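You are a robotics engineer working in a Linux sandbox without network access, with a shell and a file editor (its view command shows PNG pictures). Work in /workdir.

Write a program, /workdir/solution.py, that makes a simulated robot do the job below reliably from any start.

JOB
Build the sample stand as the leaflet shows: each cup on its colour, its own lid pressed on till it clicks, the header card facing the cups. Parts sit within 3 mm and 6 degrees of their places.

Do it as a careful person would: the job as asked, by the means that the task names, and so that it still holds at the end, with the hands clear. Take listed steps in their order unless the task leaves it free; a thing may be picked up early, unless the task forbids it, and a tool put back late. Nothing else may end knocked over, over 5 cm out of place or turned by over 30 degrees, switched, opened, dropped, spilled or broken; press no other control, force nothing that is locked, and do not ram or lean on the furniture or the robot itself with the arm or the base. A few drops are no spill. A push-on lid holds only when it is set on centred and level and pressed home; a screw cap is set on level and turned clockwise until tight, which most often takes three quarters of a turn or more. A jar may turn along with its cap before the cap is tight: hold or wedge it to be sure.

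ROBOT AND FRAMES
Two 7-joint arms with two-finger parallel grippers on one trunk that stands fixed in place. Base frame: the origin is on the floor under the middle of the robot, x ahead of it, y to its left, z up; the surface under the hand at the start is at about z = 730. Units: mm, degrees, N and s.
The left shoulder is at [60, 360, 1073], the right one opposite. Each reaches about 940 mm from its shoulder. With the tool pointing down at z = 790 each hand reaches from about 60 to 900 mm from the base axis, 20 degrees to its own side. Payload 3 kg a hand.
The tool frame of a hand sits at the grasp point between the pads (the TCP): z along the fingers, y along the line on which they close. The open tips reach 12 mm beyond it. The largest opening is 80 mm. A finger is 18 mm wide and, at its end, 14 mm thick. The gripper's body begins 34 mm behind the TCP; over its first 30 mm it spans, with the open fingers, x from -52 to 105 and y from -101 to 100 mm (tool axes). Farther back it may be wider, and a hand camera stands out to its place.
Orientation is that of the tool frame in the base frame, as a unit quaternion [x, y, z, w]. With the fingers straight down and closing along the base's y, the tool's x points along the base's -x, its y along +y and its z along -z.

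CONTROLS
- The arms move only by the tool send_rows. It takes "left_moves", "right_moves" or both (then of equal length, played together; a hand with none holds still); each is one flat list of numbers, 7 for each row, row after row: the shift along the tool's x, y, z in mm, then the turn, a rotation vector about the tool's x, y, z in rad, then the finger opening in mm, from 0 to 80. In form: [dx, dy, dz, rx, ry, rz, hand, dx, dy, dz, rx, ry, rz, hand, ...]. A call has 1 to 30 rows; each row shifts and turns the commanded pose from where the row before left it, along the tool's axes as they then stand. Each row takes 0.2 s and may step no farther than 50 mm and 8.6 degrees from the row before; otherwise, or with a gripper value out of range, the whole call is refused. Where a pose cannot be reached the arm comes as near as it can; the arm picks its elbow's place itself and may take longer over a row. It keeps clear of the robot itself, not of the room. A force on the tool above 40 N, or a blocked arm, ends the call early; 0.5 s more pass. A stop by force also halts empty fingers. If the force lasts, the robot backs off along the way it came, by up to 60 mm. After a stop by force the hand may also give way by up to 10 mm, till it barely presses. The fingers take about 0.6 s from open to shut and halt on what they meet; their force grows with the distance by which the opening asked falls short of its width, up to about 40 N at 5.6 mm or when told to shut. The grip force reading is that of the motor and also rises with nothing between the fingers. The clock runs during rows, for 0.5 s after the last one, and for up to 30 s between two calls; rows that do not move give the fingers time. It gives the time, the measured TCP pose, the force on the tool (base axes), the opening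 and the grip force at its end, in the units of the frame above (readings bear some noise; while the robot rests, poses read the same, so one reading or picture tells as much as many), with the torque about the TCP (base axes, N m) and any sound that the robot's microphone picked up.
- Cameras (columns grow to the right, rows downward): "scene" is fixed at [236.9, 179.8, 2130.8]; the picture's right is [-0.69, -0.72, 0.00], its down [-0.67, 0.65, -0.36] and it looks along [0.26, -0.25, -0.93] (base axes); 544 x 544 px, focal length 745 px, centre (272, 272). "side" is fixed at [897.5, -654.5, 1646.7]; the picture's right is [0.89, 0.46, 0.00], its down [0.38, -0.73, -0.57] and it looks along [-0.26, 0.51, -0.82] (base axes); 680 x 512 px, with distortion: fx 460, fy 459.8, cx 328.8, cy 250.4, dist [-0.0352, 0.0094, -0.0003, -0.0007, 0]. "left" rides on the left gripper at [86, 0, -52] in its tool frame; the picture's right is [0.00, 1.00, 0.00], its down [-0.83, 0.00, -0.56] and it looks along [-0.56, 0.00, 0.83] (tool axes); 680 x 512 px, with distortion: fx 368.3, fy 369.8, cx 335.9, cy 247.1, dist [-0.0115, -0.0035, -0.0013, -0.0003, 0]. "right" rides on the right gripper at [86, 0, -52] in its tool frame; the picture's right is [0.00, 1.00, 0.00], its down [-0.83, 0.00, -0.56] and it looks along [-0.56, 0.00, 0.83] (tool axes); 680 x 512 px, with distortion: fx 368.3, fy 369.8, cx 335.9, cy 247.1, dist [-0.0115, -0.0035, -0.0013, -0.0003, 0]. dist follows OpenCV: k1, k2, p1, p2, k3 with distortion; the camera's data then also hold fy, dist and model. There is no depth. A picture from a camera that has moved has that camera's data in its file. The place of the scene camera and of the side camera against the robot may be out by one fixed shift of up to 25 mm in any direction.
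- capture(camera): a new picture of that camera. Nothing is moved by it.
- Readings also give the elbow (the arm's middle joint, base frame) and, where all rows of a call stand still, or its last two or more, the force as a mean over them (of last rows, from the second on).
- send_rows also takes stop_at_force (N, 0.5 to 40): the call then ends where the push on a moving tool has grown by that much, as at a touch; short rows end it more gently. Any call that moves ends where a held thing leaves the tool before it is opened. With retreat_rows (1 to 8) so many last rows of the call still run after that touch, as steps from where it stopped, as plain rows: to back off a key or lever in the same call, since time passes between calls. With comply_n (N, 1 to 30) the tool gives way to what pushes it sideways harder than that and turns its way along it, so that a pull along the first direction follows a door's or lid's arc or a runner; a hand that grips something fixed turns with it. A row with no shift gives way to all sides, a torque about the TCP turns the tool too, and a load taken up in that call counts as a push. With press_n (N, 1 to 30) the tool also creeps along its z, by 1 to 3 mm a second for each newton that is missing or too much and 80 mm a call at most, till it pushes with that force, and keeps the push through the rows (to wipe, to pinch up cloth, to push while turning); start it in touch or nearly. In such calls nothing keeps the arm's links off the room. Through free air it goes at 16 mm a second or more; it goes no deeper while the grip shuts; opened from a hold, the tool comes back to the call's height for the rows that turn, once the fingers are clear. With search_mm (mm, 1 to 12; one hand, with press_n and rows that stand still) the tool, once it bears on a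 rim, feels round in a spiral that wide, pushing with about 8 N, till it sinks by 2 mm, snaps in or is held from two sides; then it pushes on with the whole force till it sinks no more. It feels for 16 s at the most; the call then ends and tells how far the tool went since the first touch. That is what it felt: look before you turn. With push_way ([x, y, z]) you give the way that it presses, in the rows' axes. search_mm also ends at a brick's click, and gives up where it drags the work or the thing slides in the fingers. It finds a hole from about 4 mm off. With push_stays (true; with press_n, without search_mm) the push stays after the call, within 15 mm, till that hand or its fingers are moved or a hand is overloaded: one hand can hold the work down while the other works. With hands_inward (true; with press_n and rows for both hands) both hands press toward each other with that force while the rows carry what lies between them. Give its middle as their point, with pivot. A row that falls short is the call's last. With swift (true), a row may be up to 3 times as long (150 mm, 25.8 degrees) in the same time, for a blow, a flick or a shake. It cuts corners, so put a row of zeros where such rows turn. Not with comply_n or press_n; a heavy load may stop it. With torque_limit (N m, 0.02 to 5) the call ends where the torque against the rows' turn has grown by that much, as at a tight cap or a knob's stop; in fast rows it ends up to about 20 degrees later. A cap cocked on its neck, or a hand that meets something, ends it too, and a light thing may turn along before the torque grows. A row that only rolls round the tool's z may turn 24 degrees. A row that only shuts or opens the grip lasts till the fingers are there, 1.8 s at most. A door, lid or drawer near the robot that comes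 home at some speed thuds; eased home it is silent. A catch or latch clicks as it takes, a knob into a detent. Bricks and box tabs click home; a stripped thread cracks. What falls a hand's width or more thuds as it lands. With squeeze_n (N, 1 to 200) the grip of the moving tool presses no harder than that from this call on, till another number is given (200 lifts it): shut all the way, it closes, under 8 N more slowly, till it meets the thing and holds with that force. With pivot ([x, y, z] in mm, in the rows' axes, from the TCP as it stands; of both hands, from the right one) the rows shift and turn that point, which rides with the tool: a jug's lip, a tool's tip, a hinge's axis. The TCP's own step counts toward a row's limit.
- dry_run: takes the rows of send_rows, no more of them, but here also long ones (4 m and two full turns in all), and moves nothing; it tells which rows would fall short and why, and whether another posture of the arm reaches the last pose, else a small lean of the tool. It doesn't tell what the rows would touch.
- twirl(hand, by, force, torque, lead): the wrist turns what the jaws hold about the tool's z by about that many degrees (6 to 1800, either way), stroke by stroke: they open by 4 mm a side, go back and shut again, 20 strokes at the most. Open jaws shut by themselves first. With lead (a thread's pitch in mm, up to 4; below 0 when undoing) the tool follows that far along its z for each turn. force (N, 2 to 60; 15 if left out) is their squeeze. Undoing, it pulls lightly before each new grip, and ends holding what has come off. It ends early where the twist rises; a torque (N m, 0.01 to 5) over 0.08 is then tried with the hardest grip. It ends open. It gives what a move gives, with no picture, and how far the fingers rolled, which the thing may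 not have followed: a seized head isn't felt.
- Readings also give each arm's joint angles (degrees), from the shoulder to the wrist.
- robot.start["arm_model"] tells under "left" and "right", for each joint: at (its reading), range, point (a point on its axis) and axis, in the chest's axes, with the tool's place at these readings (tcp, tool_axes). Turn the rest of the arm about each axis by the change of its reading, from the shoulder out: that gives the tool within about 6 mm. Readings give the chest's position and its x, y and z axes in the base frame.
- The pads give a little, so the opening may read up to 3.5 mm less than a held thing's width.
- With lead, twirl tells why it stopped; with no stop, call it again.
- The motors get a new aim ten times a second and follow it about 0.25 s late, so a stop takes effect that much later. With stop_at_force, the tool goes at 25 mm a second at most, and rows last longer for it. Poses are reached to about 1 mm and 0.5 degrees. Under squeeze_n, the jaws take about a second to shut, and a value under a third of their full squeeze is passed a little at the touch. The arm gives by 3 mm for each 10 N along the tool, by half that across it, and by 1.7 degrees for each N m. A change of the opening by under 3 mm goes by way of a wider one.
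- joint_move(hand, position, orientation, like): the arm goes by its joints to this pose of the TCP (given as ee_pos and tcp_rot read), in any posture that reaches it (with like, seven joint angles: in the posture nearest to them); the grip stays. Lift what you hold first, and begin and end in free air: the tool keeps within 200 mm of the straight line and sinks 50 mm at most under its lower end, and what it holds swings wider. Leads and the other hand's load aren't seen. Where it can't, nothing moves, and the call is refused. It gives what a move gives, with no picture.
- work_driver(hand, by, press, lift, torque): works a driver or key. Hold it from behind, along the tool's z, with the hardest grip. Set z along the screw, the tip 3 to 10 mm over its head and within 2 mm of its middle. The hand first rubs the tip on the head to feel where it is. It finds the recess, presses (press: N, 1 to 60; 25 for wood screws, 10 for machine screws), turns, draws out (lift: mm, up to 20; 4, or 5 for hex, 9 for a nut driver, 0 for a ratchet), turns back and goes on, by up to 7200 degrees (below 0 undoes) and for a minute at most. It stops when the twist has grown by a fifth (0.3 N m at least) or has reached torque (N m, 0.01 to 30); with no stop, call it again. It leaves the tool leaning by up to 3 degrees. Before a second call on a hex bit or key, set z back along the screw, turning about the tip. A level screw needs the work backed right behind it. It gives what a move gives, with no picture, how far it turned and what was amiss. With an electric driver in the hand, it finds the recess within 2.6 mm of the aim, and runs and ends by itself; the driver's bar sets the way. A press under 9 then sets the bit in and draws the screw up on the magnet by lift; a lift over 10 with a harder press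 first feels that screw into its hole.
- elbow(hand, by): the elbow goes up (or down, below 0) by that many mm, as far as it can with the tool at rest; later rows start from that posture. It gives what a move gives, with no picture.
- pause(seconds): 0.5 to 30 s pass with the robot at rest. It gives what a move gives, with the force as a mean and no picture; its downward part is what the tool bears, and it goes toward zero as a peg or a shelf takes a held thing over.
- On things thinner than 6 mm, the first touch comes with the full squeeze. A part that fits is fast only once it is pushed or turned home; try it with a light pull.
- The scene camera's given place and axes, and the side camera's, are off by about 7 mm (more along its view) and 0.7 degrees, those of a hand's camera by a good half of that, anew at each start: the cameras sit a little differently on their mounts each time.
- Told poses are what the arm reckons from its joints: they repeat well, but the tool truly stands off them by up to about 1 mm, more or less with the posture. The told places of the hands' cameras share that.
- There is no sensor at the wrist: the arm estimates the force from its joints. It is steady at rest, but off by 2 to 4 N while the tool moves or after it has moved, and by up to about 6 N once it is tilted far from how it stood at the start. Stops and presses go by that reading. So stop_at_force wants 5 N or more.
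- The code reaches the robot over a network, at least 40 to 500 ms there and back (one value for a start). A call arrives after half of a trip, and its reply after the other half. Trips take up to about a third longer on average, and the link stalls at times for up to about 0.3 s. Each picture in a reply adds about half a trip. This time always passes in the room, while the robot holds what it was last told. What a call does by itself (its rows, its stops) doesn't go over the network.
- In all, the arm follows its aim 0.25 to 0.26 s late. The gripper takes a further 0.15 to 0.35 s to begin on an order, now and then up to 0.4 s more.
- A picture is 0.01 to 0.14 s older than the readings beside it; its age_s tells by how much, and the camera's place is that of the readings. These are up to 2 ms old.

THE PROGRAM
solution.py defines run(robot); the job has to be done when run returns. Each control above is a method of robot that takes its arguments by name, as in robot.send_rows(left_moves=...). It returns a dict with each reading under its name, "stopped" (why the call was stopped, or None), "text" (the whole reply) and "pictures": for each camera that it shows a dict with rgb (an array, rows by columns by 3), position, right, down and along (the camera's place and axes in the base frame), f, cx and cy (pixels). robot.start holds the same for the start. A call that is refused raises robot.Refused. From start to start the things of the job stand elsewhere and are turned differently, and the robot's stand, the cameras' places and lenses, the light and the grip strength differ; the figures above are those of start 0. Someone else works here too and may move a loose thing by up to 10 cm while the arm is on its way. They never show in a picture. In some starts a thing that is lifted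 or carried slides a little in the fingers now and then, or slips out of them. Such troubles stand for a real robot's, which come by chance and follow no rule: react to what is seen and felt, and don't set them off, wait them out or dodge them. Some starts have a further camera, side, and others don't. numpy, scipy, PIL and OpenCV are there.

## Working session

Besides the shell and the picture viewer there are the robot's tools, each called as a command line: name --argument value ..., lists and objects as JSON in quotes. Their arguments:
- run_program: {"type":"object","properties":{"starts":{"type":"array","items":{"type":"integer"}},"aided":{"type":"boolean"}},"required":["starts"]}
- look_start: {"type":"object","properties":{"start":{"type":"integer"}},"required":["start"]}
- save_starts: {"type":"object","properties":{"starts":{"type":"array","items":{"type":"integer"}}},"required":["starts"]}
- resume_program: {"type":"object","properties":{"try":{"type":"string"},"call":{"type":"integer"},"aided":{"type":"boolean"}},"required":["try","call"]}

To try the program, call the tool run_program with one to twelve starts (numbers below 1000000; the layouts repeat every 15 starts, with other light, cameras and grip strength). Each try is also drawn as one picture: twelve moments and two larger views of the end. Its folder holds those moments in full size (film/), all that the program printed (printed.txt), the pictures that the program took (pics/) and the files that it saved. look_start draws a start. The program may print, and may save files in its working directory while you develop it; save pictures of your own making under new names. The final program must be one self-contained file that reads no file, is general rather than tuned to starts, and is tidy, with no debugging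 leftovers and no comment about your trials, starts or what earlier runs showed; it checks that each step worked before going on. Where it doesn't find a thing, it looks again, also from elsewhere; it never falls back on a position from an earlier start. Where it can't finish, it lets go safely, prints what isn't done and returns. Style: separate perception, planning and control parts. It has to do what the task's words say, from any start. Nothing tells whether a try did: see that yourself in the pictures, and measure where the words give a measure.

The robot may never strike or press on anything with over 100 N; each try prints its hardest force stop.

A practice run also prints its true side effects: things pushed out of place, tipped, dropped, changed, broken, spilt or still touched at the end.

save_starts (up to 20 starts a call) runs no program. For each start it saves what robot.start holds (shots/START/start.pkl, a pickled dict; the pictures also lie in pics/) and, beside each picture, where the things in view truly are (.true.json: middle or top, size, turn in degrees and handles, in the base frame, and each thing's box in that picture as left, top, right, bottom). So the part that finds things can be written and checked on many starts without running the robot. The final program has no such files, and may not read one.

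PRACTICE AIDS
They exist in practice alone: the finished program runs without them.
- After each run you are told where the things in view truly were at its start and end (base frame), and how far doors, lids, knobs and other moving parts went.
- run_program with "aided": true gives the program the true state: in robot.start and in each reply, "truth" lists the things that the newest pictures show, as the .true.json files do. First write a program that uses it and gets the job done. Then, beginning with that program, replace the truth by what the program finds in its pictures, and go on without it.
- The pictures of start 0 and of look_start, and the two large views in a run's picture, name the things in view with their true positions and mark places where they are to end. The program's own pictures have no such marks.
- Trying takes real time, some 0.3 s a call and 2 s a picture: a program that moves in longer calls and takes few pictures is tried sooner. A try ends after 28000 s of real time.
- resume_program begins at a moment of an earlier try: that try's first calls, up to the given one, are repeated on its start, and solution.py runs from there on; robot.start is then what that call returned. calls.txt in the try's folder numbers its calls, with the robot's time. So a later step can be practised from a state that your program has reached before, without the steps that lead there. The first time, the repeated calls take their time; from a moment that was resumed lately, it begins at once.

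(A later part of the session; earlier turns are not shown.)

run_program --starts '[19,12,13,22]'

```text
start 19: the program ran to its end; ended at 611 s after 315 calls; force stops 0; side effects: none; picture: runs/027_start19/film.png
truly, at the start (base frame, mm): sample stand base middle [554.0, -31.0, 741.0], turned -77.0 degrees; holed shelf middle [694.0, -24.0, 734.0], turned -89.0 degrees; wooden upright middle [775.0, 190.0, 758.0], turned 165.0 degrees; dark cross peg middle [924.0, -240.0, 734.0], turned -70.0 degrees; wooden upright middle [769.0, 56.0, 758.0], turned -55.0 degrees; dark cross peg middle [915.0, -295.0, 734.0], turned 114.0 degrees; header card middle [834.0, -326.0, 793.0], turned -99.0 degrees; yellow sample cup middle [659.0, 331.0, 751.0], turned -125.0 degrees; green sample cup middle [507.0, 230.0, 753.0], turned 137.0 degrees; red sample cup middle [773.0, 330.0, 755.0], turned -23.0 degrees; blue sample cup middle [657.0, 254.0, 758.0], turned -7.0 degrees; black sample cup middle [376.0, 185.0, 762.0], turned -126.0 degrees; yellow cup lid middle [519.0, -290.0, 737.0], turned -89.0 degrees; green cup lid middle [585.0, -410.0, 737.0], turned -19.0 degrees; red cup lid middle [618.0, -302.0, 737.0], turned 36.0 degrees; blue cup lid middle [790.0, -86.0, 737.0], turned -1.0 degrees
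truly, at the end (base frame, mm): sample stand base middle [555.0, -31.0, 741.0], turned -77.0 degrees; holed shelf middle [548.0, -33.0, 772.0], turned -77.0 degrees; wooden upright middle [508.0, 139.0, 768.0], turned 103.0 degrees; dark cross peg middle [724.0, -242.0, 734.0], turned -51.0 degrees; wooden upright middle [587.0, -204.0, 768.0], turned -77.0 degrees; dark cross peg middle [915.0, -295.0, 734.0], turned 114.0 degrees; header card middle [756.0, -429.0, 793.0], turned -38.0 degrees; yellow sample cup middle [659.0, 331.0, 751.0], turned -125.0 degrees; green sample cup middle [507.0, 230.0, 753.0], turned 137.0 degrees; red sample cup middle [773.0, 330.0, 755.0], turned -23.0 degrees; blue sample cup middle [657.0, 254.0, 758.0], turned -7.0 degrees; black sample cup middle [376.0, 185.0, 762.0], turned -126.0 degrees; yellow cup lid middle [519.0, -290.0, 737.0], turned -89.0 degrees; green cup lid middle [585.0, -410.0, 737.0], turned -19.0 degrees; red cup lid middle [618.0, -302.0, 737.0], turned 36.0 degrees; blue cup lid middle [790.0, -86.0, 737.0], turned -1.0 degrees
[c65] Trouble: the left arm falls short of its goal.
[c167] Trouble: the right arm was stopped: stopped in row 10 (right hand): the held thing left th
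[c206] Trouble: the fingers met something on the way to the peg.
[c251] Trouble: the peg is not in the fingers as it was taken.
[c308] Trouble: the stand is not where it was.
[c311] Trouble: the right arm was stopped: stopped in row 16 (right hand): the held thing left th
[c315] Not in place: peg, peg, yellow cup, green cup, red cup, blue cup, black cup, yellow lid, g

start 12: the program ran to its end; ended at 672 s after 336 calls; force stops 0; side effects: none; picture: runs/027_start12/film.png
truly, at the start (base frame, mm): sample stand base middle [493.0, -10.0, 741.0], turned 70.0 degrees; holed shelf middle [696.0, -43.0, 734.0], turned -92.0 degrees; wooden upright middle [794.0, 109.0, 758.0], turned 166.0 degrees; dark cross peg middle [784.0, 38.0, 734.0], turned -110.0 degrees; wooden upright middle [669.0, 244.0, 758.0], turned 21.0 degrees; dark cross peg middle [775.0, -195.0, 734.0], turned -27.0 degrees; header card middle [912.0, -245.0, 793.0], turned -69.0 degrees; yellow sample cup middle [369.0, 329.0, 751.0], turned -116.0 degrees; green sample cup middle [561.0, 257.0, 753.0], turned 56.0 degrees; red sample cup middle [815.0, 344.0, 755.0], turned -175.0 degrees; blue sample cup middle [558.0, 353.0, 758.0], turned -4.0 degrees; black sample cup middle [645.0, 404.0, 762.0], turned 171.0 degrees; yellow cup lid middle [456.0, -288.0, 737.0], turned -83.0 degrees; green cup lid middle [678.0, -384.0, 737.0], turned 131.0 degrees; red cup lid middle [683.0, -299.0, 737.0], turned 98.0 degrees; blue cup lid middle [796.0, -313.0, 737.0], turned -114.0 degrees
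truly, at the end (base frame, mm): sample stand base middle [493.0, -7.0, 741.0], turned 70.0 degrees; holed shelf middle [500.0, -8.0, 772.0], turned 70.0 degrees; wooden upright middle [561.0, 156.0, 768.0], turned 70.0 degrees; dark cross peg middle [784.0, 38.0, 734.0], turned -110.0 degrees; wooden upright middle [438.0, -174.0, 768.0], turned -110.0 degrees; dark cross peg middle [773.0, -193.0, 734.0], turned -28.0 degrees; header card middle [912.0, -245.0, 793.0], turned -69.0 degrees; yellow sample cup middle [369.0, 329.0, 751.0], turned -116.0 degrees; green sample cup middle [561.0, 257.0, 753.0], turned 56.0 degrees; red sample cup middle [815.0, 344.0, 755.0], turned -175.0 degrees; blue sample cup middle [558.0, 353.0, 758.0], turned -4.0 degrees; black sample cup middle [645.0, 404.0, 762.0], turned 171.0 degrees; yellow cup lid middle [456.0, -288.0, 737.0], turned -83.0 degrees; green cup lid middle [678.0, -384.0, 737.0], turned 131.0 degrees; red cup lid middle [683.0, -299.0, 737.0], turned 98.0 degrees; blue cup lid middle [796.0, -313.0, 737.0], turned -114.0 degrees
[c111] Trouble: the peg is not in the fingers as it was taken.
[c163] Trouble: the peg is not in the fingers as it was taken.
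[c217] Trouble: the peg is not in the fingers as it was taken.
[c272] Trouble: the peg is not in the fingers as it was taken.
[c326] Trouble: the peg is not in the fingers as it was taken.
[c336] Not in place: peg, peg, yellow cup, green cup, red cup, blue cup, black cup, yellow lid, g

start 13: the program ran to its end; ended at 588 s after 324 calls; force stops 0; side effects: none; picture: runs/027_start13/film.png
truly, at the start (base frame, mm): sample stand base middle [598.0, -102.0, 741.0], turned -85.0 degrees; holed shelf middle [712.0, -85.0, 734.0], turned -90.0 degrees; wooden upright middle [633.0, 283.0, 758.0], turned -149.0 degrees; dark cross peg middle [752.0, -319.0, 734.0], turned -46.0 degrees; wooden upright middle [799.0, -39.0, 758.0], turned -47.0 degrees; dark cross peg middle [789.0, -254.0, 734.0], turned 127.0 degrees; header card middle [877.0, -358.0, 793.0], turned -87.0 degrees; yellow sample cup middle [561.0, 238.0, 751.0], turned -127.0 degrees; green sample cup middle [451.0, -64.0, 753.0], turned 86.0 degrees; red sample cup middle [719.0, 290.0, 755.0], turned -108.0 degrees; blue sample cup middle [437.0, 162.0, 758.0], turned 128.0 degrees; black sample cup middle [695.0, 180.0, 762.0], turned 161.0 degrees; yellow cup lid middle [368.0, -167.0, 737.0], turned 56.0 degrees; green cup lid middle [739.0, -402.0, 737.0], turned 13.0 degrees; red cup lid middle [646.0, -390.0, 737.0], turned 62.0 degrees; blue cup lid middle [399.0, -288.0, 737.0], turned 150.0 degrees
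truly, at the end (base frame, mm): sample stand base middle [596.0, -102.0, 741.0], turned -86.0 degrees; holed shelf middle [590.0, -103.0, 772.0], turned -85.0 degrees; wooden upright middle [576.0, 72.0, 768.0], turned -85.0 degrees; dark cross peg middle [686.0, -279.0, 734.0], turned -76.0 degrees; wooden upright middle [603.0, -279.0, 768.0], turned -86.0 degrees; dark cross peg middle [792.0, -261.0, 734.0], turned 108.0 degrees; header card middle [877.0, -358.0, 793.0], turned -87.0 degrees; yellow sample cup middle [561.0, 238.0, 751.0], turned -127.0 degrees; green sample cup middle [451.0, -64.0, 753.0], turned 86.0 degrees; red sample cup middle [719.0, 290.0, 755.0], turned -108.0 degrees; blue sample cup middle [437.0, 162.0, 758.0], turned 128.0 degrees; black sample cup middle [695.0, 180.0, 762.0], turned 161.0 degrees; yellow cup lid middle [368.0, -167.0, 737.0], turned 56.0 degrees; green cup lid middle [739.0, -402.0, 737.0], turned 13.0 degrees; red cup lid middle [646.0, -390.0, 737.0], turned 62.0 degrees; blue cup lid middle [399.0, -288.0, 737.0], turned 150.0 degrees
[c113] Trouble: the peg is not in the fingers as it was taken.
[c155] Trouble: the peg is not where it was.
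[c205] Trouble: the peg is not in the fingers as it was taken.
[c260] Trouble: the peg is not in the fingers as it was taken.
[c314] Trouble: the peg is not in the fingers as it was taken.
[c324] Not in place: peg, peg, yellow cup, green cup, red cup, blue cup, black cup, yellow lid, g

start 22: the program ran to its end; ended at 1026 s after 474 calls; force stops 0; side effects: none; picture: runs/027_start22/film.png
truly, at the start (base frame, mm): sample stand base middle [493.0, 10.0, 741.0], turned 94.0 degrees; holed shelf middle [712.0, 65.0, 734.0], turned -90.0 degrees; wooden upright middle [785.0, 123.0, 758.0], turned -97.0 degrees; dark cross peg middle [912.0, -151.0, 734.0], turned 39.0 degrees; wooden upright middle [681.0, 302.0, 758.0], turned 116.0 degrees; dark cross peg middle [659.0, -83.0, 734.0], turned -2.0 degrees; header card middle [833.0, -168.0, 793.0], turned -80.0 degrees; yellow sample cup middle [789.0, 297.0, 751.0], turned -36.0 degrees; green sample cup middle [474.0, 335.0, 753.0], turned 88.0 degrees; red sample cup middle [777.0, 394.0, 755.0], turned 33.0 degrees; blue sample cup middle [394.0, 431.0, 758.0], turned -97.0 degrees; black sample cup middle [628.0, 380.0, 762.0], turned 109.0 degrees; yellow cup lid middle [432.0, -366.0, 737.0], turned -44.0 degrees; green cup lid middle [372.0, -133.0, 737.0], turned 19.0 degrees; red cup lid middle [720.0, -194.0, 737.0], turned -85.0 degrees; blue cup lid middle [607.0, 139.0, 737.0], turned -66.0 degrees
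truly, at the end (base frame, mm): sample stand base middle [493.0, 10.0, 741.0], turned 94.0 degrees; holed shelf middle [499.0, 10.0, 772.0], turned 94.0 degrees; wooden upright middle [512.0, -165.0, 768.0], turned -86.0 degrees; dark cross peg middle [488.0, 186.0, 781.0], turned 94.0 degrees; wooden upright middle [488.0, 186.0, 768.0], turned 94.0 degrees; dark cross peg middle [511.0, -164.0, 781.0], turned -86.0 degrees; header card middle [672.0, -111.0, 793.0], turned -140.0 degrees; yellow sample cup middle [509.0, -121.0, 773.0], turned -78.0 degrees; green sample cup middle [504.0, -63.0, 775.0], turned 50.0 degrees; red sample cup middle [555.0, 172.0, 760.0], turned 34.0 degrees; blue sample cup middle [394.0, 431.0, 758.0], turned -97.0 degrees; black sample cup middle [628.0, 380.0, 762.0], turned 109.0 degrees; yellow cup lid middle [432.0, -366.0, 737.0], turned -44.0 degrees; green cup lid middle [372.0, -133.0, 737.0], turned 19.0 degrees; red cup lid middle [380.0, -264.0, 737.0], turned -85.0 degrees; blue cup lid middle [607.0, 139.0, 737.0], turned -66.0 degrees
[c153] Trouble: the peg is not where it was.
[c253] Trouble: the left arm was stopped: stopped in row 18 (left hand): the held thing left the 
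[c309] Trouble: the red cup is not to be seen.
[c363] Trouble: the red cup is not to be seen.
[c417] Trouble: the red cup is not to be seen.
[c471] Trouble: the red cup is not to be seen.
[c474] Not in place: red cup, blue cup, black cup, yellow lid, green lid, red lid, blue lid, blac
```

```bash
cd /workdir; cut -c1-230 runs/027_start12/log.txt | sed -n 1,110p
```

```text
[c33 p14 72s]   find stand 2.87 (array([493.2, -10.1, 730. ]), np.float64(69.4))
[c33 p14 78s]   find shelf 3.3 (array([695.3, -43.3, 729.5]), np.float64(-92.2))
[c33 p14 82s]   find card 1.28 (array([ 912.6, -244.4,  735.6]), np.float64(-69.3))
[c33 p14 83s]   find yellow cup 2.56 (array([368.4, 329.1, 729.5]), np.float64(0.1))
[c33 p14 84s]   find green cup 1.96 (array([561. , 256.8, 729.5]), np.float64(-0.1))
[c33 p14 84s]   find red cup 2.31 (array([814.6, 345. , 729.5]), np.float64(-0.1))
[c33 p14 85s]   find blue cup 0.93 (array([557.7, 353. , 729.5]), np.float64(0.2))
[c33 p14 86s]   find black cup 0.9 (array([644.7, 404.4, 729.5]), np.float64(-0.1))
[c33 p14 88s]   find upright 3.7 (array([793.7, 109.5, 729.5]), np.float64(166.4))
[c33 p14 89s]   find upright 2.44 (array([669. , 244.7, 729.5]), np.float64(21.4))
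[c33 p14 89s]   find yellow lid 2.36 (array([ 456.2, -288.2,  729.5]), np.float64(-0.0))
[c33 p14 90s]   find green lid 1.83 (array([ 677.8, -383.5,  729.5]), np.float64(0.7))
[c33 p14 90s]   find red lid 2.86 (array([ 682.8, -298.7,  729.5]), np.float64(0.2))
[c33 p14 91s]   find blue lid 3.38 (array([ 795.6, -312.7,  729.5]), np.float64(-0.5))
[c33 p14 91s]   find black lid 1.36 (array([ 482. , -466.1,  729.5]), np.float64(0.0))
[c33 p14 93s]   find peg 3.53 (array([ 774.9, -194.6,  729.5]), np.float64(152.9))
[c33 p14 93s]   find peg 2.56 (array([784.1,  38.6, 729.5]), np.float64(70.3))
[c33 p14 98s] STATE 33
[c35 p14 112s] TAKE upright left cost 1.8 at [794. 109. 774.] lean 0 roll 50 w 21.7 36  
[c37 p15 118s]   see upright agree 0.96/176 moved [-0.62 -0.24  0.03 -0.    0.   -0.46]
[c39 p15 119s]   settle [-0.42  0.27  0.97  0.1  -0.13  0.08]
[c40 p15 122s]   feel short -0.97 F [-0.7 -0.9  0. ]
[c41 p15 124s]   shut 21.8 21.9
[c42 p15 127s]   lifted upright 21.8 21.9
[c44 p16 142s]   hand upright agree 0.76/126 moved [-0.38  0.   -0.95 -0.1   0.95 -0.02]
[c44 p16 142s]     width 21.8
[c44 p16 142s]   see stand agree 1.00/154 moved [ 0.12  0.14  0.27  0.   -0.   -0.05]
[c49 p16 152s]   settle [-0.36 -0.06 -0.02 -0.12  0.37 -0.12]
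[c50 p16 157s]   send_rows {'stop_at_force': 6.0} stopped in row 6 (left hand): touch
[c50 p16 157s]   feel short 1.63 F [-0.6 -0.5  1.6]
[c51 p17 159s]   hand upright agree 0.82/85 moved [-0.54 -0.05  0.11  0.    0.51 -0.07]
[c51 p17 159s]     width 21.8
[c51 p17 159s]   see stand agree 0.86/88 moved [-0.03  0.2   0.03 -0.    0.   -0.06]
[c51 p17 159s]   misfit upright 1.59 [ 0.62 -0.37 -0.33  0.05  0.85  0.19]
[c55 p18 166s]   see upright agree 0.97/136 moved [-0.43 -0.08  0.01  0.01 -0.64  0.14]
[c55 p18 166s]   misfit upright 0.77 [ 0.18 -0.45 -0.31  0.06  0.21  0.33]
[c55 p18 166s] STATE 55
[c56 p18 167s] TAKE upright left cost 0.0 at [669. 244. 769.] lean 0 roll -13 w 17.6 32  
[c58 p19 172s]   see upright agree 0.87/172 moved [ 0.12 -0.26  0.16  0.   -0.    0.02]
[c60 p19 174s]   settle [-0.12 -0.43 -0.   -0.04 -0.25  0.17]
[c61 p19 177s]   feel short -0.2 F [-0.2 -0.4  1.6]
[c62 p19 179s]   shut 17.8 21.1
[c63 p19 181s]   lifted upright 17.8 22.0
[c65 p20 196s]   hand upright agree 0.93/150 moved [ 0.99 -0.04 -1.25  0.07 -0.93 -0.06]
[c65 p20 196s]     width 17.8
[c65 p20 196s]   see stand agree 1.00/234 moved [ 0.25 -0.7   0.5  -0.    0.01  0.12]
[c70 p20 206s]   settle [0.16 0.13 0.09 0.   0.01 0.26]
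[c71 p20 209s]   send_rows {'stop_at_force': 6.0} stopped in row 4 (left hand): touch
[c71 p20 209s]   feel short 12.61 F [-1.  -0.7 -0.5]
[c72 p20 253s]   send_rows {'press_n': 9, 'search_mm': 3} the left tool went since the first touch: [0.4, 3.3, -0.7]
[c72 p20 253s]   press 9 None [ 438.3 -174.2  777.9] F [-5.1  3.1  7.2] w 17.8
[c73 p21 256s]   hand upright agree 0.83/126 moved [-0.24 -0.11 -0.31  0.08 -0.3  -0.15]
[c73 p21 256s]     width 17.8
[c73 p21 256s]   see stand agree 0.94/157 moved [ 3.14  1.19 -0.03 -0.    0.    0.02]
[c73 p21 256s]   misfit upright 1.18 [ 0.14 -0.5  -0.28  0.24 -0.36 -1.69]
[c77 p22 262s]   see upright agree 0.84/148 moved [ 0.16  0.62 -0.08 -0.08  0.17  0.28]
[c77 p22 262s]   misfit upright 1.01 [ 0.32  0.11 -0.36  0.16 -0.18 -1.41]
[c77 p22 262s] STATE 77
[c78 p22 263s] TAKE shelf left cost 0.2 at [695. -39. 742.] lean 0 roll -15 w 57.8 72  
[c80 p23 269s]   see shelf agree 0.94/494 moved [-0.12  0.48  0.72 -0.    0.   -0.03]
[c82 p23 271s]   settle [ 0.15 -0.34  0.56  0.08 -0.08 -0.26]
[c83 p23 272s]   feel short 0.54 F [-0.2  0.9  0.4]
[c84 p23 275s]   shut 57.6 22.1
[c85 p23 277s]   lifted shelf 57.6 21.8
[c87 p24 287s]   hand shelf agree 0.94/232 moved [-0.42  0.    0.85 -0.04  0.07 -0.32]
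[c87 p24 287s]     width 57.6
[c87 p24 287s]   see stand agree 0.99/139 moved [ 0.07  0.34 -0.17  0.    0.01 -0.1 ]
[c90 p24 292s]   settle [-0.29 -0.04 -0.4   0.37  0.07 -0.13]
[c91 p24 295s]   send_rows {'stop_at_force': 6.0} stopped in row 11 (left hand): touch
[c91 p24 295s]   feel short 2.2 F [0.3 0.  0.7]
[c92 p25 297s]   hand shelf agree 0.91/232 moved [ 0.03 -0.   -0.03 -0.01 -0.03  0.02]
[c92 p25 297s]     width 57.6
[c92 p25 297s]   see stand agree 0.99/159 moved [ 0.04 -0.11  0.05 -0.   -0.01 -0.01]
[c92 p25 297s]   misfit shelf 1.0 [ 0.51 -0.18  0.24 -0.29 -0.    0.16]
[c96 p26 303s]   see shelf agree 0.96/449 moved [-0.11 -0.   -0.05  0.15 -0.01 -0.01]
[c96 p26 303s]   misfit shelf 0.87 [ 0.4  -0.19  0.19 -0.15 -0.01  0.15]
[c96 p26 303s] STATE 96
[c98 p26 307s] TAKE peg right cost 2.0 at [ 765. -214.  742.] lean 0 roll 6 w 8.8 23  
[c100 p27 313s]   see peg agree 0.72/123 moved [-0.08  0.08 -0.09  0.   -0.    0.25]
[c102 p27 314s]   settle [ 0.1  -0.2   0.05 -0.22  0.14 -0.08]
[c103 p27 316s]   feel short -0.15 F [-0.7  2.  -1. ]
[c104 p27 317s]   shut 8.4 21.9
[c105 p27 319s]   lifted peg 8.4 22.6
[c107 p28 326s]   hand peg agree 0.87/45 moved [ 0.74  0.05 -0.54 -0.04 -0.04 -0.04]
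[c107 p28 326s]     width 8.4
[c107 p28 326s]   see stand agree 0.93/312 moved [-0.84 -0.33 -0.33  0.01 -0.01  0.02]
[c107 p28 326s]   see upright agree 0.93/30 moved [ 0.02 -0.17 -0.    0.   -0.    0.03]
[c109 p28 328s]   settle [ 0.58 -0.04 -0.11  0.06 -0.05 -0.23]
[c110 p28 332s]   feel short -0.86 F [ 2.   0.2 -2.2]
[c111 p29 333s]   hand peg agree 1.00/10 moved [-0.59  0.    0.43 -0.01 -1.12  0.01]
[c111 p29 333s]     width 8.4
[c111 p29 333s] Trouble: the peg is not in the fingers as it was taken.
[c115 p29 346s]   feel short 1.41 F [-0.4  2.1 -0.5]
[c150 p43 432s]   find stand 1.51 (array([492.9,  -6.4, 730. ]), np.float64(69.6))
[c150 p43 432s]   find card 1.14 (array([ 912.4, -244.4,  735.7]), np.float64(-69.4))
[c150 p43 433s]   find yellow cup 2.34 (array([368.8, 329.2, 729.6]), np.float64(0.5))
[c150 p43 433s]   find green cup 1.93 (array([561. , 256.8, 729.6]), np.float64(-0.2))
[c150 p43 434s]   find red cup 2.13 (array([814.8, 344.9, 729.6]), np.float64(0.1))
[c150 p43 434s]   find blue cup 1.13 (array([557.7, 353. , 729.6]), np.float64(-0.2))
[c150 p43 434s]   find black cup 0.88 (array([644.8, 404.2, 729.6]), np.float64(0.1))
[c150 p43 435s]   find yellow lid 2.36 (array([ 456.4, -288.1,  729.6]), np.float64(0.0))
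[c150 p43 435s]   find green lid 1.81 (array([ 678.2, -383.5,  729.6]), np.float64(0.1))
[c150 p43 435s]   find red lid 2.77 (array([ 682.8, -298.6,  729.6]), np.float64(-0.2))
[c150 p43 435s]   find blue lid 3.18 (array([ 795.5, -312.5,  729.6]), np.float64(-0.7))
[c150 p43 435s]   find black lid 1.39 (array([ 482.2, -466.2,  729.6]), np.float64(0.1))
[c150 p43 436s]   find peg 3.33 (array([ 774.9, -193.3,  729.6]), np.float64(153.4))
[c150 p43 436s]   find peg 2.49 (array([784.1,  38.6, 729.6]), np.float64(70.7))
[c150 p43 436s]   see shelf agree 0.90/5102 moved [ 0.01 -0.01 -0.05  0.12  0.01 -0.01]
[c150 p43 437s]   see upright agree 0.79/826 moved [-0.27 -0.25 -0.13 -0.13  0.2   0.07]
[c150 p43 437s]   see upright agree 0.77/605 moved [-0.62  0.16 -0.12  0.03  0.29  0.7 ]
```

```bash
cd /workdir; grep -v "find \|STATE" runs/027_start13/log.txt | cut -c1-200 | awk '/TAKE peg/{f=1} f' | head -90; echo; grep -n "stopped\|Trouble\|TAKE\|NOT" runs/027_start19/log.txt | cut -c1-300
```

```text
[c98 p26 259s] TAKE peg right cost 3.2 at [ 736. -334.  743.] lean 0 roll -3 w 8.8 23  
[c100 p27 263s]   see peg agree 0.93/123 moved [ 0.61 -0.34 -0.12  0.    0.   -0.4 ]
[c103 p27 266s]   settle [-0.36 -0.01 -0.07  0.19 -0.17 -0.1 ]
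[c104 p27 268s]   feel short -0.33 F [-1.3  0.2  3.1]
[c105 p27 270s]   shut 8.3 31.3
[c106 p27 272s]   lifted peg 8.1 31.1
[c108 p28 277s]   hand peg agree 0.98/45 moved [ 1.47 -0.01 -0.99 -0.02  0.73  0.  ]
[c108 p28 277s]     width 8.1
[c108 p28 278s]   see stand agree 0.95/343 moved [ 0.76 -0.38  0.12 -0.   -0.01  0.06]
[c108 p28 278s]   see upright agree 0.93/40 moved [ 0.05 -0.69 -0.    0.    0.   -0.04]
[c111 p28 282s]   settle [ 0.12  0.48 -0.28  0.23  0.26  0.13]
[c112 p28 287s]   feel short 0.11 F [-0.5 -2.9 -0.3]
[c113 p29 288s]   hand peg agree 0.50/10 moved [ 0.04  0.    0.05 -0.    0.01  0.  ]
[c113 p29 288s]     width 8.1
[c113 p29 288s] Trouble: the peg is not in the fingers as it was taken.
[c117 p29 300s]   feel short 0.46 F [-1.9 -3.   3. ]
[c152 p43 372s]   see shelf agree 0.92/6287 moved [ 0.31  0.16  0.48  0.15  0.03 -0.  ]
[c152 p43 372s]   see upright agree 0.79/910 moved [ 0.61  0.6   0.07  0.65  0.28 -0.27]
[c152 p43 372s]   see upright agree 0.79/737 moved [ 0.66  1.85 -0.81 -0.   -0.22  0.06]
[c153 p43 382s] TAKE peg right cost 2.6 at [ 737. -331.  743.] lean 0 roll -4 w 8.8 23  
[c155 p44 389s]   see peg agree 0.00/123 moved [-0.05 -0.    0.    0.   -0.   -0.01]
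[c155 p44 389s] Trouble: the peg is not where it was.
[c187 p58 477s]   see shelf agree 0.91/6370 moved [ 0.15  0.08 -0.05  0.09  0.07  0.01]
[c187 p58 477s]   see upright agree 0.79/829 moved [ 0.64  0.3  -0.26  0.41  0.01 -0.01]
[c187 p58 477s]   see upright agree 0.78/738 moved [ 0.47  1.79 -1.14  0.01 -0.16 -0.36]
[c188 p58 488s] TAKE peg right cost 7.8 at [ 708. -274.  743.] lean 0 roll 142 w 8.8 33  
[c190 p59 493s]   see peg agree 0.96/156 moved [ 0.69 -0.42  0.04 -0.    0.   -0.34]
[c192 p59 495s]   settle [-0.08 -0.28  0.09  0.36 -0.07 -0.37]
[c193 p59 497s]   feel short 0.01 F [-2.1 -2.4  1.7]
[c194 p59 500s]   shut 8.3 32.5
[c195 p59 503s]   lifted peg 8.3 31.8
[c197 p60 507s]   hand peg agree 1.00/49 moved [-1.01  0.06 -0.25 -0.03  0.15 -0.03]
[c197 p60 507s]     width 8.3
[c197 p60 507s]   see stand agree 0.91/344 moved [-0.27 -1.23 -0.03  0.   -0.01 -0.34]
[c197 p60 507s]   see upright agree 0.72/36 moved [ 0.05  2.79 -0.01 -0.    0.   -0.05]
[c203 p60 516s]   settle [ 0.39 -0.25  0.62 -0.12 -0.2  -0.04]
[c204 p60 522s]   feel short 0.18 F [-0.8 -1.9 -0.4]
[c205 p61 524s]   hand peg agree 0.90/10 moved [ 0.11  0.   -0.11 -0.01  0.25  0.01]
[c205 p61 524s]     width 8.1
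[c205 p61 524s] Trouble: the peg is not in the fingers as it was taken.
[c209 p61 539s]   feel short 0.14 F [ 0.  -0.9  0.1]
[c244 p75 631s]   see shelf agree 0.91/6418 moved [0.19 0.01 0.31 0.19 0.05 0.01]
[c244 p75 631s]   see upright agree 0.79/805 moved [ 0.51  0.22 -0.07  0.37  0.27 -0.16]
[c244 p75 631s]   see upright agree 0.80/733 moved [ 0.42 -1.47 -0.92 -0.16 -0.09 -0.19]
[c245 p75 643s] TAKE peg right cost 5.0 at [ 771. -266.  743.] lean 0 roll -35 w 8.8 29  
[c247 p76 650s]   see peg agree 0.94/158 moved [-0.09 -0.19 -0.1   0.   -0.    0.48]
[c249 p76 653s]   settle [ 0.29 -0.19 -0.35 -0.11 -0.02  0.28]
[c250 p76 655s]   feel short -0.25 F [-1.7  0.7  1.7]
[c251 p76 657s]   shut 8.5 19.5
[c252 p76 659s]   lifted peg 8.5 19.4
[c254 p77 666s]   hand peg agree 1.00/47 moved [ 1.2   0.05 -0.74 -0.03 -0.24 -0.1 ]
[c254 p77 666s]     width 8.5
[c254 p77 666s]   see stand agree 0.96/340 moved [ 0.29 -0.53  0.11 -0.   -0.01  0.02]
[c254 p77 666s]   see upright agree 0.97/38 moved [ 0.19 -3.49  0.01  0.    0.   -0.06]
[c258 p77 672s]   settle [-0.55  0.1   0.33  0.19 -0.12 -0.2 ]
[c259 p77 677s]   feel short -0.29 F [ 0.4 -2.1  0.2]
[c260 p78 679s]   hand peg agree 1.00/10 moved [ 1.14 -0.   -0.41  0.    1.73 -0.  ]
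[c260 p78 679s]     width 8.5
[c260 p78 679s] Trouble: the peg is not in the fingers as it was taken.
[c264 p78 694s]   feel short 0.35 F [-1.3 -0.7  1.6]
[c299 p92 785s]   see shelf agree 0.92/6408 moved [ 0.36  0.07  0.4   0.28  0.02 -0.  ]
[c299 p92 785s]   see upright agree 0.74/798 moved [ 0.48  0.4  -0.16  0.46  0.34  0.03]
[c299 p92 785s]   see upright agree 0.79/753 moved [ 0.34  1.9  -0.98 -0.19 -0.19  0.14]
[c300 p92 796s] TAKE peg right cost 3.2 at [ 707. -272.  743.] lean 0 roll 141 w 8.8 23  
[c302 p93 800s]   see peg agree 0.88/123 moved [-0.13  0.07 -0.1  -0.   -0.   -0.02]
[c304 p93 802s]   settle [-0.38  0.2   0.15 -0.24  0.09 -0.12]
[c305 p93 804s]   feel short -0.15 F [-0.5 -1.6  1.1]
[c306 p93 806s]   shut 8.5 17.2
[c307 p93 808s]   lifted peg 8.5 17.1
[c309 p94 813s]   hand peg agree 1.00/52 moved [ 0.23  0.05 -0.86 -0.01  0.26 -0.11]
[c309 p94 813s]     width 8.5
[c309 p94 813s]   see stand agree 0.95/357 moved [-0.04  0.53 -0.04 -0.   -0.   -0.02]
[c309 p94 813s]   see upright agree 0.79/42 moved [ 0.05  1.36 -0.01 -0.   -0.   -0.01]
[c312 p94 817s]   settle [ 0.18  0.4  -0.55  0.21  0.39  0.1 ]
[c313 p94 823s]   feel short 0.67 F [-0.6 -0.8  0.4]
[c314 p95 824s]   hand peg agree 0.70/10 moved [-0.02  0.    0.06 -0.01 -0.08  0.01]
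[c314 p95 824s]     width 8.5
[c314 p95 824s] Trouble: the peg is not in the fingers as it was taken.
[c318 p95 839s]   feel short 0.45 F [-1.8 -2.3  0.8]
[c324 p95 852s] Not in place: peg, peg, yellow cup, green cup, red cup, blue cup, black cup, yellow lid, green lid, red lid, blue lid, black lid, card.

19:[c35 p14 111s] TAKE upright left cost 1.5 at [776. 190. 774.] lean 0 roll 44 w 21.7 36  
29:[c51 p16 159s]   send_rows {'stop_at_force': 6.0} stopped in row 6 (left hand): touch
38:[c57 p18 169s] TAKE upright left cost 0.2 at [770.  55. 769.] lean 0 roll 103 w 17.6 32  
44:[c65 p19 191s] Trouble: the left arm falls short of its goal.
45:[c68 p19 201s]   send_rows {'stop_at_force': 5} stopped in row 8 (left hand): touch
65:[c105 p33 299s] TAKE upright left cost 0.0 at [767.  57. 769.] lean 0 roll 107 w 17.6 32  
75:[c116 p35 325s]   send_rows {'stop_at_force': 6.0} stopped in row 3 (left hand): touch
77:[c117 p35 329s]   send_rows {'press_n': 9, 'search_mm': 3} the left tool went since the first touch: [0.1, 0.1, -11.3] | stopped in row 3 (left hand): it sank and bears again, or is held from two sides; the commanded pose is now the measured one
86:[c124 p37 339s] TAKE shelf right cost 0.0 at [696. -20. 743.] lean 0 roll 18 w 57.8 72  
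96:[c138 p39 368s]   send_rows {'stop_at_force': 6.0} stopped in row 11 (right hand): touch
105:[c144 p41 391s] TAKE card right cost 0.0 at [ 835. -326.  841.] lean 0 roll 34 w 5.0 19  
112:[c157 p43 432s] TAKE peg right cost 23.5 at [ 904. -248.  746.] lean 44 roll -170 w 8.8 29 rough 
120:[c167 p45 460s]   send_rows {} stopped in row 10 (right hand): the held thing left the tool; the commanded pose is now the measured one
121:[c167 p45 460s] Trouble: the right arm was stopped: stopped in row 10 (right hand): the held thing left the tool; the commanded pose is now the measured one.
140:[c201 p59 563s] TAKE peg right cost 8.4 at [ 877. -269.  744.] lean 10 roll -10 w 8.8 23 rough 
143:[c206 p60 575s]   send_rows {'stop_at_force': 7} stopped in row 5 (right hand): touch
145:[c206 p60 575s] Trouble: the fingers met something on the way to the peg.
164:[c239 p74 677s] TAKE peg right cost 2.1 at [ 821. -275.  743.] lean 0 roll 1 w 8.8 23  
175:[c250 p76 711s]   send_rows {'stop_at_force': 6.0} stopped in row 15 (right hand): touch
179:[c251 p77 713s] Trouble: the peg is not in the fingers as it was taken.
180:[c255 p77 734s]   send_rows {'stop_at_force': 5} stopped in row 17 (right hand): touch
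200:[c291 p91 828s] TAKE peg right cost 2.1 at [ 822. -273.  743.] lean 0 roll 1 w 8.8 23  
211:[c305 p93 862s]   send_rows {'stop_at_force': 6.0} stopped in row 6 (right hand): touch
213:[c306 p93 864s]   send_rows {'stop_at_force': 6.0} stopped in row 3 (right hand): touch
215:[c307 p93 866s]   send_rows {'stop_at_force': 6.0} stopped in row 3 (right hand): touch
220:[c308 p94 868s] Trouble: the stand is not where it was.
221:[c311 p94 880s]   send_rows {} stopped in row 16 (right hand): the held thing left the tool; the commanded pose is now the measured one
222:[c311 p94 880s] Trouble: the right arm was stopped: stopped in row 16 (right hand): the held thing left the tool; the commanded pose is now the measured one.
```

```bash
cd /workdir; grep -v "find \|STATE" runs/027_start22/log.txt | cut -c1-220 | awk '/TAKE .* lid|TAKE card|TAKE peg/{f=1} f' | head -170
```

```text
[c90 p26 252s] TAKE peg right cost 0.0 at [660. -62. 743.] lean 0 roll 17 w 8.8 23  
[c92 p27 259s]   see peg agree 0.87/124 moved [ 0.58  0.15 -0.1  -0.    0.    0.05]
[c94 p27 260s]   settle [-0.13  0.19 -0.52  0.08 -0.24  0.05]
[c95 p27 262s]   feel short -0.18 F [ 0.2 -0.1  0.5]
[c96 p27 264s]   shut 8.3 23.4
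[c97 p27 266s]   lifted peg 8.3 23.0
[c99 p28 273s]   hand peg agree 0.88/94 moved [-0.32 -0.06 -0.21 -0.    0.44  0.09]
[c99 p28 273s]     width 8.3
[c99 p28 273s]   see stand agree 0.77/241 moved [ 0.01 -0.54  0.14 -0.   -0.   -0.15]
[c99 p28 273s]   see upright agree 0.70/82 moved [ 0.03 -0.05 -0.    0.    0.   -0.08]
[c101 p28 276s]   settle [-0.17 -0.17 -0.32 -0.47 -0.15  0.01]
[c102 p28 281s]   feel short -0.17 F [-0.1 -0.3 -0.3]
[c103 p29 282s]   hand peg agree 0.70/60 moved [ 0.44 -0.03 -0.44  0.01  0.58 -0.03]
[c103 p29 282s]     width 8.3
[c103 p29 282s]   see stand agree 0.87/344 moved [-0.28  0.35 -0.22 -0.   -0.01  0.02]
[c103 p29 282s]   misfit peg 0.75 [ 0.52  0.22  0.28  0.42 -0.38 -0.02]
[c107 p30 287s]   see peg agree 0.78/77 moved [ 0.4   0.12 -0.26  0.37  0.03 -0.16]
[c107 p30 287s]   misfit peg 1.14 [ 0.92  0.34  0.03  0.79 -0.35 -0.18]
[c109 p30 300s] TAKE red lid right cost 0.0 at [ 720. -194.  743.] lean 0 roll -74 w 53.4 67  
[c111 p31 304s]   see red lid agree 0.85/156 moved [ 0.06  0.01 -0.59 -0.    0.   -0.  ]
[c114 p31 308s]   settle [-0.45 -0.04 -0.12  0.1  -0.13 -0.1 ]
[c115 p31 310s]   feel short 0.22 F [-0.7 -0.6  1.6]
[c116 p31 311s]   shut 53.1 20.3
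[c117 p31 314s]   lifted red lid 53.1 19.8
[c118 p32 315s]   hand red lid agree 0.86/138 moved [-0.44 -0.09 -0.2   0.08  0.05 -0.  ]
[c118 p32 315s]     width 53.1
[c120 p32 325s]   feel short 0.42 F [-0.4 -0.4  0.5]
[c123 p32 327s] TAKE card right cost 2.8 at [ 839. -203.  841.] lean 0 roll 44 w 5.0 19  
[c125 p33 333s]   see card agree 0.85/195 moved [-1.46  0.1  -0.1  -0.04 -0.    0.09]
[c127 p33 335s]   settle [-0.31 -0.54  0.39 -0.39  0.07  0.22]
[c128 p33 337s]   feel short -1.37 F [-0.9 -0.5  1.6]
[c129 p33 338s]   shut 4.5 34.9
[c130 p34 339s]   hand card agree 0.85/144 moved [ 1.22 -0.09  0.43  0.01  0.15  0.09]
[c130 p34 339s]     width 4.5
[c137 p34 359s] TAKE peg right cost 21.5 at [ 912. -152.  746.] lean 39 roll 169 w 55.8 72 rough 
[c139 p35 367s]   see peg agree 0.95/152 moved [ 0.81  0.36  0.03 -0.   -0.    0.5 ]
[c141 p35 370s]   settle [ 0.71  0.54 -0.84  0.05  0.3  -0.22]
[c142 p35 372s]   feel short 0.41 F [-0.8  0.6 -0.4]
[c143 p35 375s]   shut 55.4 20.2
[c144 p35 377s]   lifted peg 55.4 20.7
[c145 p36 379s]   hand peg agree 0.34/122 moved [  7.77   0.03  -3.58   0.08 -12.64  -0.1 ]
[c145 p36 379s]     width 55.4
[c147 p36 394s]   feel short -0.56 F [0.6 0.8 0.7]
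[c151 p36 400s] TAKE peg right cost 1.1 at [644.  46. 743.] lean 0 roll 10 w 8.8 23  
[c153 p37 408s]   see peg agree 0.46/124 moved [ 0.06  0.04 -0.03  0.    0.    2.17]
[c153 p37 408s] Trouble: the peg is not where it was.
[c185 p51 499s]   see shelf agree 0.90/5265 moved [-0.17 -0.25 -0.43  0.04 -0.03  0.08]
[c185 p51 499s]   see upright agree 0.75/730 moved [ 0.31 -0.42 -0.86  0.03 -0.01  0.33]
[c185 p51 500s]   see upright agree 0.78/638 moved [ 0.22  1.18 -0.86  0.25 -0.22 -0.  ]
[c185 p51 500s]   see peg agree 0.84/611 moved [-0.31 -1.22 -1.7  -0.45  0.05  0.58]
[c187 p51 517s] TAKE peg left cost 0.8 at [645.   3. 743.] lean 0 roll -9 w 8.8 23  
[c189 p52 524s]   see peg agree 0.85/124 moved [ 0.08 -0.85 -0.01  0.    0.    0.36]
[c192 p52 528s]   settle [ 0.28  0.39  0.26  0.25 -0.07 -0.07]
[c193 p52 529s]   feel short 0.24 F [-0.8 -0.6  1.4]
[c194 p52 531s]   shut 8.3 19.6
[c195 p52 534s]   lifted peg 8.3 19.5
[c197 p53 541s]   hand peg agree 0.88/92 moved [-0.24 -0.07 -0.1   0.04  0.68  0.05]
[c197 p53 541s]     width 8.3
[c197 p53 541s]   see stand agree 0.49/217 moved [-0.68 -0.23  0.19 -0.   -0.01  0.11]
[c197 p53 541s]   see upright agree 0.56/98 moved [ 0.01 -0.08  0.   -0.    0.    0.09]
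[c199 p53 545s]   settle [ 0.18  0.38  0.04  0.05  0.23 -0.11]
[c200 p53 550s]   feel short 0.67 F [ 0.9 -0.8 -0.1]
[c201 p54 552s]   hand peg agree 0.74/53 moved [ 0.09 -0.02 -0.44 -0.03 -0.48  0.01]
[c201 p54 552s]     width 8.3
[c201 p54 552s]   see stand agree 0.73/330 moved [-0.01 -0.58  0.14 -0.   -0.    0.1 ]
[c201 p54 552s]   misfit peg 0.73 [ 0.13 -0.02 -0.59 -0.26 -0.01 -0.03]
[c205 p55 559s]   see peg agree 0.79/76 moved [ 0.02  0.24 -0.18  0.33 -0.03  0.18]
[c205 p55 559s]   misfit peg 0.86 [ 0.15  0.22 -0.77  0.06 -0.04  0.15]
[c206 p55 560s] TAKE yellow cup left cost 0.0 at [789. 297. 769.] lean 0 roll 20 w 40.8 55  
[c208 p56 566s]   see yellow cup agree 0.92/194 moved [0.36 0.02 0.27 0.   0.   0.  ]
[c210 p56 569s]   settle [ 0.17 -0.01  0.74 -0.03 -0.11 -0.21]
[c211 p56 572s]   feel short 0.96 F [1.  0.5 2.9]
[c213 p56 578s]   shut 38.7 0.7
[c214 p56 581s]   lifted yellow cup 38.7 1.3
[c216 p57 593s]   hand yellow cup agree 0.56/187 moved [-1.2  -0.05  1.31 -0.13  0.1   0.  ]
[c216 p57 593s]     width 38.7
[c216 p57 593s]   see stand agree 0.84/362 moved [-0.18  0.68 -0.02 -0.01 -0.01 -0.12]
[c217 p57 596s]   settle [ 0.06  0.35 -0.11  0.29  0.09 -0.15]
[c218 p57 600s]   feel short -0.2 F [ 0.6 -0.6  0.7]
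[c219 p58 602s]   hand yellow cup agree 0.64/129 moved [-0.   -0.03 -0.12 -0.37 -0.77 -0.  ]
[c219 p58 602s]     width 38.7
[c219 p58 602s]   see stand agree 0.74/353 moved [ 0.05 -0.04  0.02 -0.01 -0.01  0.02]
[c219 p58 602s]   misfit yellow cup 0.6 [ 0.29  0.36 -0.21  0.11 -0.63  0.15]
[c223 p59 610s]   see yellow cup agree 0.93/142 moved [ 0.21 -0.22 -0.03  0.09  0.12 -0.  ]
[c223 p59 610s]   misfit yellow cup 0.65 [ 0.5   0.14 -0.24  0.2  -0.52  0.15]
[c224 p59 610s] TAKE green cup left cost 0.0 at [473. 335. 773.] lean 0 roll -26 w 45.4 59  
[c226 p60 618s]   see green cup agree 0.87/196 moved [ 0.17  0.07 -0.22  0.    0.   -0.  ]
[c228 p60 620s]   settle [-0.39  0.32  0.15 -0.29  0.37 -0.13]
[c229 p60 622s]   feel short -0.35 F [0.7 0.4 1.8]
[c231 p60 627s]   shut 41.9 1.2
[c232 p60 630s]   lifted green cup 41.6 1.1
[c234 p61 640s]   hand green cup agree 0.66/187 moved [-0.01 -0.15  0.53  0.21 -0.65 -0.  ]
[c234 p61 640s]     width 41.3
[c234 p61 641s]   see stand agree 0.82/446 moved [-0.04  0.38 -0.34 -0.01  0.    0.01]
[c237 p61 646s]   settle [ 0.14 -0.29 -0.72 -0.42 -0.27  0.08]
[c238 p61 650s]   feel short 0.22 F [ 0.3 -0.5  1.8]
[c239 p62 652s]   hand green cup agree 0.66/134 moved [ 0.61 -0.02 -0.92 -0.2  -1.36  0.  ]
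[c239 p62 652s]     width 41.3
[c239 p62 652s]   see stand agree 0.87/305 moved [ 0.28 -0.29  0.17 -0.    0.01  0.03]
[c239 p62 652s]   misfit green cup 1.91 [ 0.42  0.25  1.07  0.56 -1.6  -0.08]
[c243 p63 659s]   see green cup agree 0.87/146 moved [-0.01 -0.4  -0.72 -0.28  0.5  -0.  ]
[c243 p63 659s]   misfit green cup 0.96 [ 0.43 -0.14  0.34  0.28 -1.1  -0.08]
[c244 p63 660s] TAKE red cup left cost 0.0 at [776. 393. 776.] lean 0 roll -17 w 50.0 64  
[c246 p64 666s]   see red cup agree 0.88/198 moved [ 0.62 -0.1   0.51 -0.    0.    0.01]
[c248 p64 668s]   settle [ 0.47 -0.27  0.09 -0.06 -0.1  -0.06]
[c249 p64 671s]   feel short 0.01 F [0.3 0.6 1. ]
[c251 p64 676s]   shut 49.3 1.4
[c252 p64 678s]   lifted red cup 49.3 1.4
[c253 p64 684s]   send_rows {} stopped in row 18 (left hand): the held thing left the tool; the commanded pose is now the measured one
[c253 p64 684s] Trouble: the left arm was stopped: stopped in row 18 (left hand): the held thing left the tool; the commanded pose is now the measured one.
[c309 p89 866s]   see shelf agree 0.87/6363 moved [-0.09 -0.47 -0.07 -0.06  0.    0.08]
[c309 p89 866s]   see yellow cup agree 0.75/1554 moved [-0.27  0.49  0.32 -0.36 -0.01  0.02]
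[c309 p89 866s]   see green cup agree 0.80/1199 moved [-0.46  0.59 -0.14  0.29  0.51  0.01]
[c309 p89 867s]   see upright agree 0.70/950 moved [ 0.1   0.04 -0.61  0.05  0.14  0.08]
[c309 p89 867s]   see upright agree 0.78/962 moved [ 0.13  1.51 -0.46  0.57 -0.4  -0.31]
[c309 p89 867s]   see peg agree 0.80/1004 moved [-0.28 -1.11 -1.11 -0.65 -0.06  0.2 ]
[c309 p89 867s]   see peg agree 0.77/921 moved [-0.12 -0.83 -0.43 -0.58  0.15  0.28]
[c309 p89 869s] Trouble: the red cup is not to be seen.
[c363 p113 1029s]   see shelf agree 0.87/6402 moved [ 0.01 -0.7  -0.32 -0.32 -0.03  0.1 ]
[c363 p113 1029s]   see yellow cup agree 0.76/1549 moved [-0.31  0.69  0.22 -0.31 -0.08  0.01]
[c363 p113 1030s]   see green cup agree 0.75/1159 moved [-0.64  0.58 -0.2   0.11  0.5   0.01]
[c363 p113 1030s]   see upright agree 0.71/979 moved [ 0.06 -0.08 -0.67 -0.14  0.19  0.05]
[c363 p113 1030s]   see upright agree 0.79/966 moved [ 0.14  1.67 -0.59  0.55 -0.53 -0.21]
[c363 p113 1030s]   see peg agree 0.80/967 moved [-0.12 -1.36 -1.28 -0.49  0.17  0.32]
[c363 p113 1031s]   see peg agree 0.77/864 moved [-0.19 -0.75 -0.58 -0.03 -0.    0.01]
[c363 p113 1033s] Trouble: the red cup is not to be seen.
[c417 p137 1200s]   see shelf agree 0.88/6283 moved [-0.   -0.45 -0.11 -0.11 -0.02  0.04]
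[c417 p137 1201s]   see yellow cup agree 0.75/1564 moved [-0.34  0.25  0.18 -0.53 -0.06 -0.  ]
[c417 p137 1201s]   see green cup agree 0.76/1093 moved [-0.49  0.39 -0.19  0.18  0.49  0.  ]
[c417 p137 1201s]   see upright agree 0.73/972 moved [ 0.03  0.04 -0.51  0.1   0.09  0.02]
[c417 p137 1201s]   see upright agree 0.77/1033 moved [ 0.49  1.28 -0.59  0.57 -0.76 -0.26]
[c417 p137 1202s]   see peg agree 0.78/1002 moved [-0.24 -0.75 -1.13 -0.31  0.03  0.33]
[c417 p137 1202s]   see peg agree 0.75/853 moved [-0.03 -0.66 -0.45 -0.2  -0.12  0.01]
[c417 p137 1204s] Trouble: the red cup is not to be seen.
[c471 p161 1384s]   see shelf agree 0.87/6213 moved [-0.01 -0.59 -0.25 -0.16 -0.01  0.07]
[c471 p161 1384s]   see yellow cup agree 0.76/1574 moved [-0.36  0.57  0.23 -0.38  0.24  0.  ]
[c471 p161 1385s]   see green cup agree 0.79/1069 moved [-0.46  0.53 -0.22  0.17  0.41  0.01]
[c471 p161 1385s]   see upright agree 0.71/996 moved [ 0.    0.05 -0.79  0.11  0.1   0.25]
[c471 p161 1385s]   see upright agree 0.80/1026 moved [ 0.08  1.23 -0.62  0.35 -0.36 -0.35]
[c471 p161 1386s]   see peg agree 0.79/999 moved [-0.22 -0.96 -1.39 -0.49  0.04  0.19]
[c471 p161 1386s]   see peg agree 0.78/871 moved [-0.02 -0.83 -0.7  -0.41  0.04  0.29]
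[c471 p161 1388s] Trouble: the red cup is not to be seen.
[c474 p161 1405s] Not in place: red cup, blue cup, black cup, yellow lid, green lid, red lid, blue lid, black lid, card.
```

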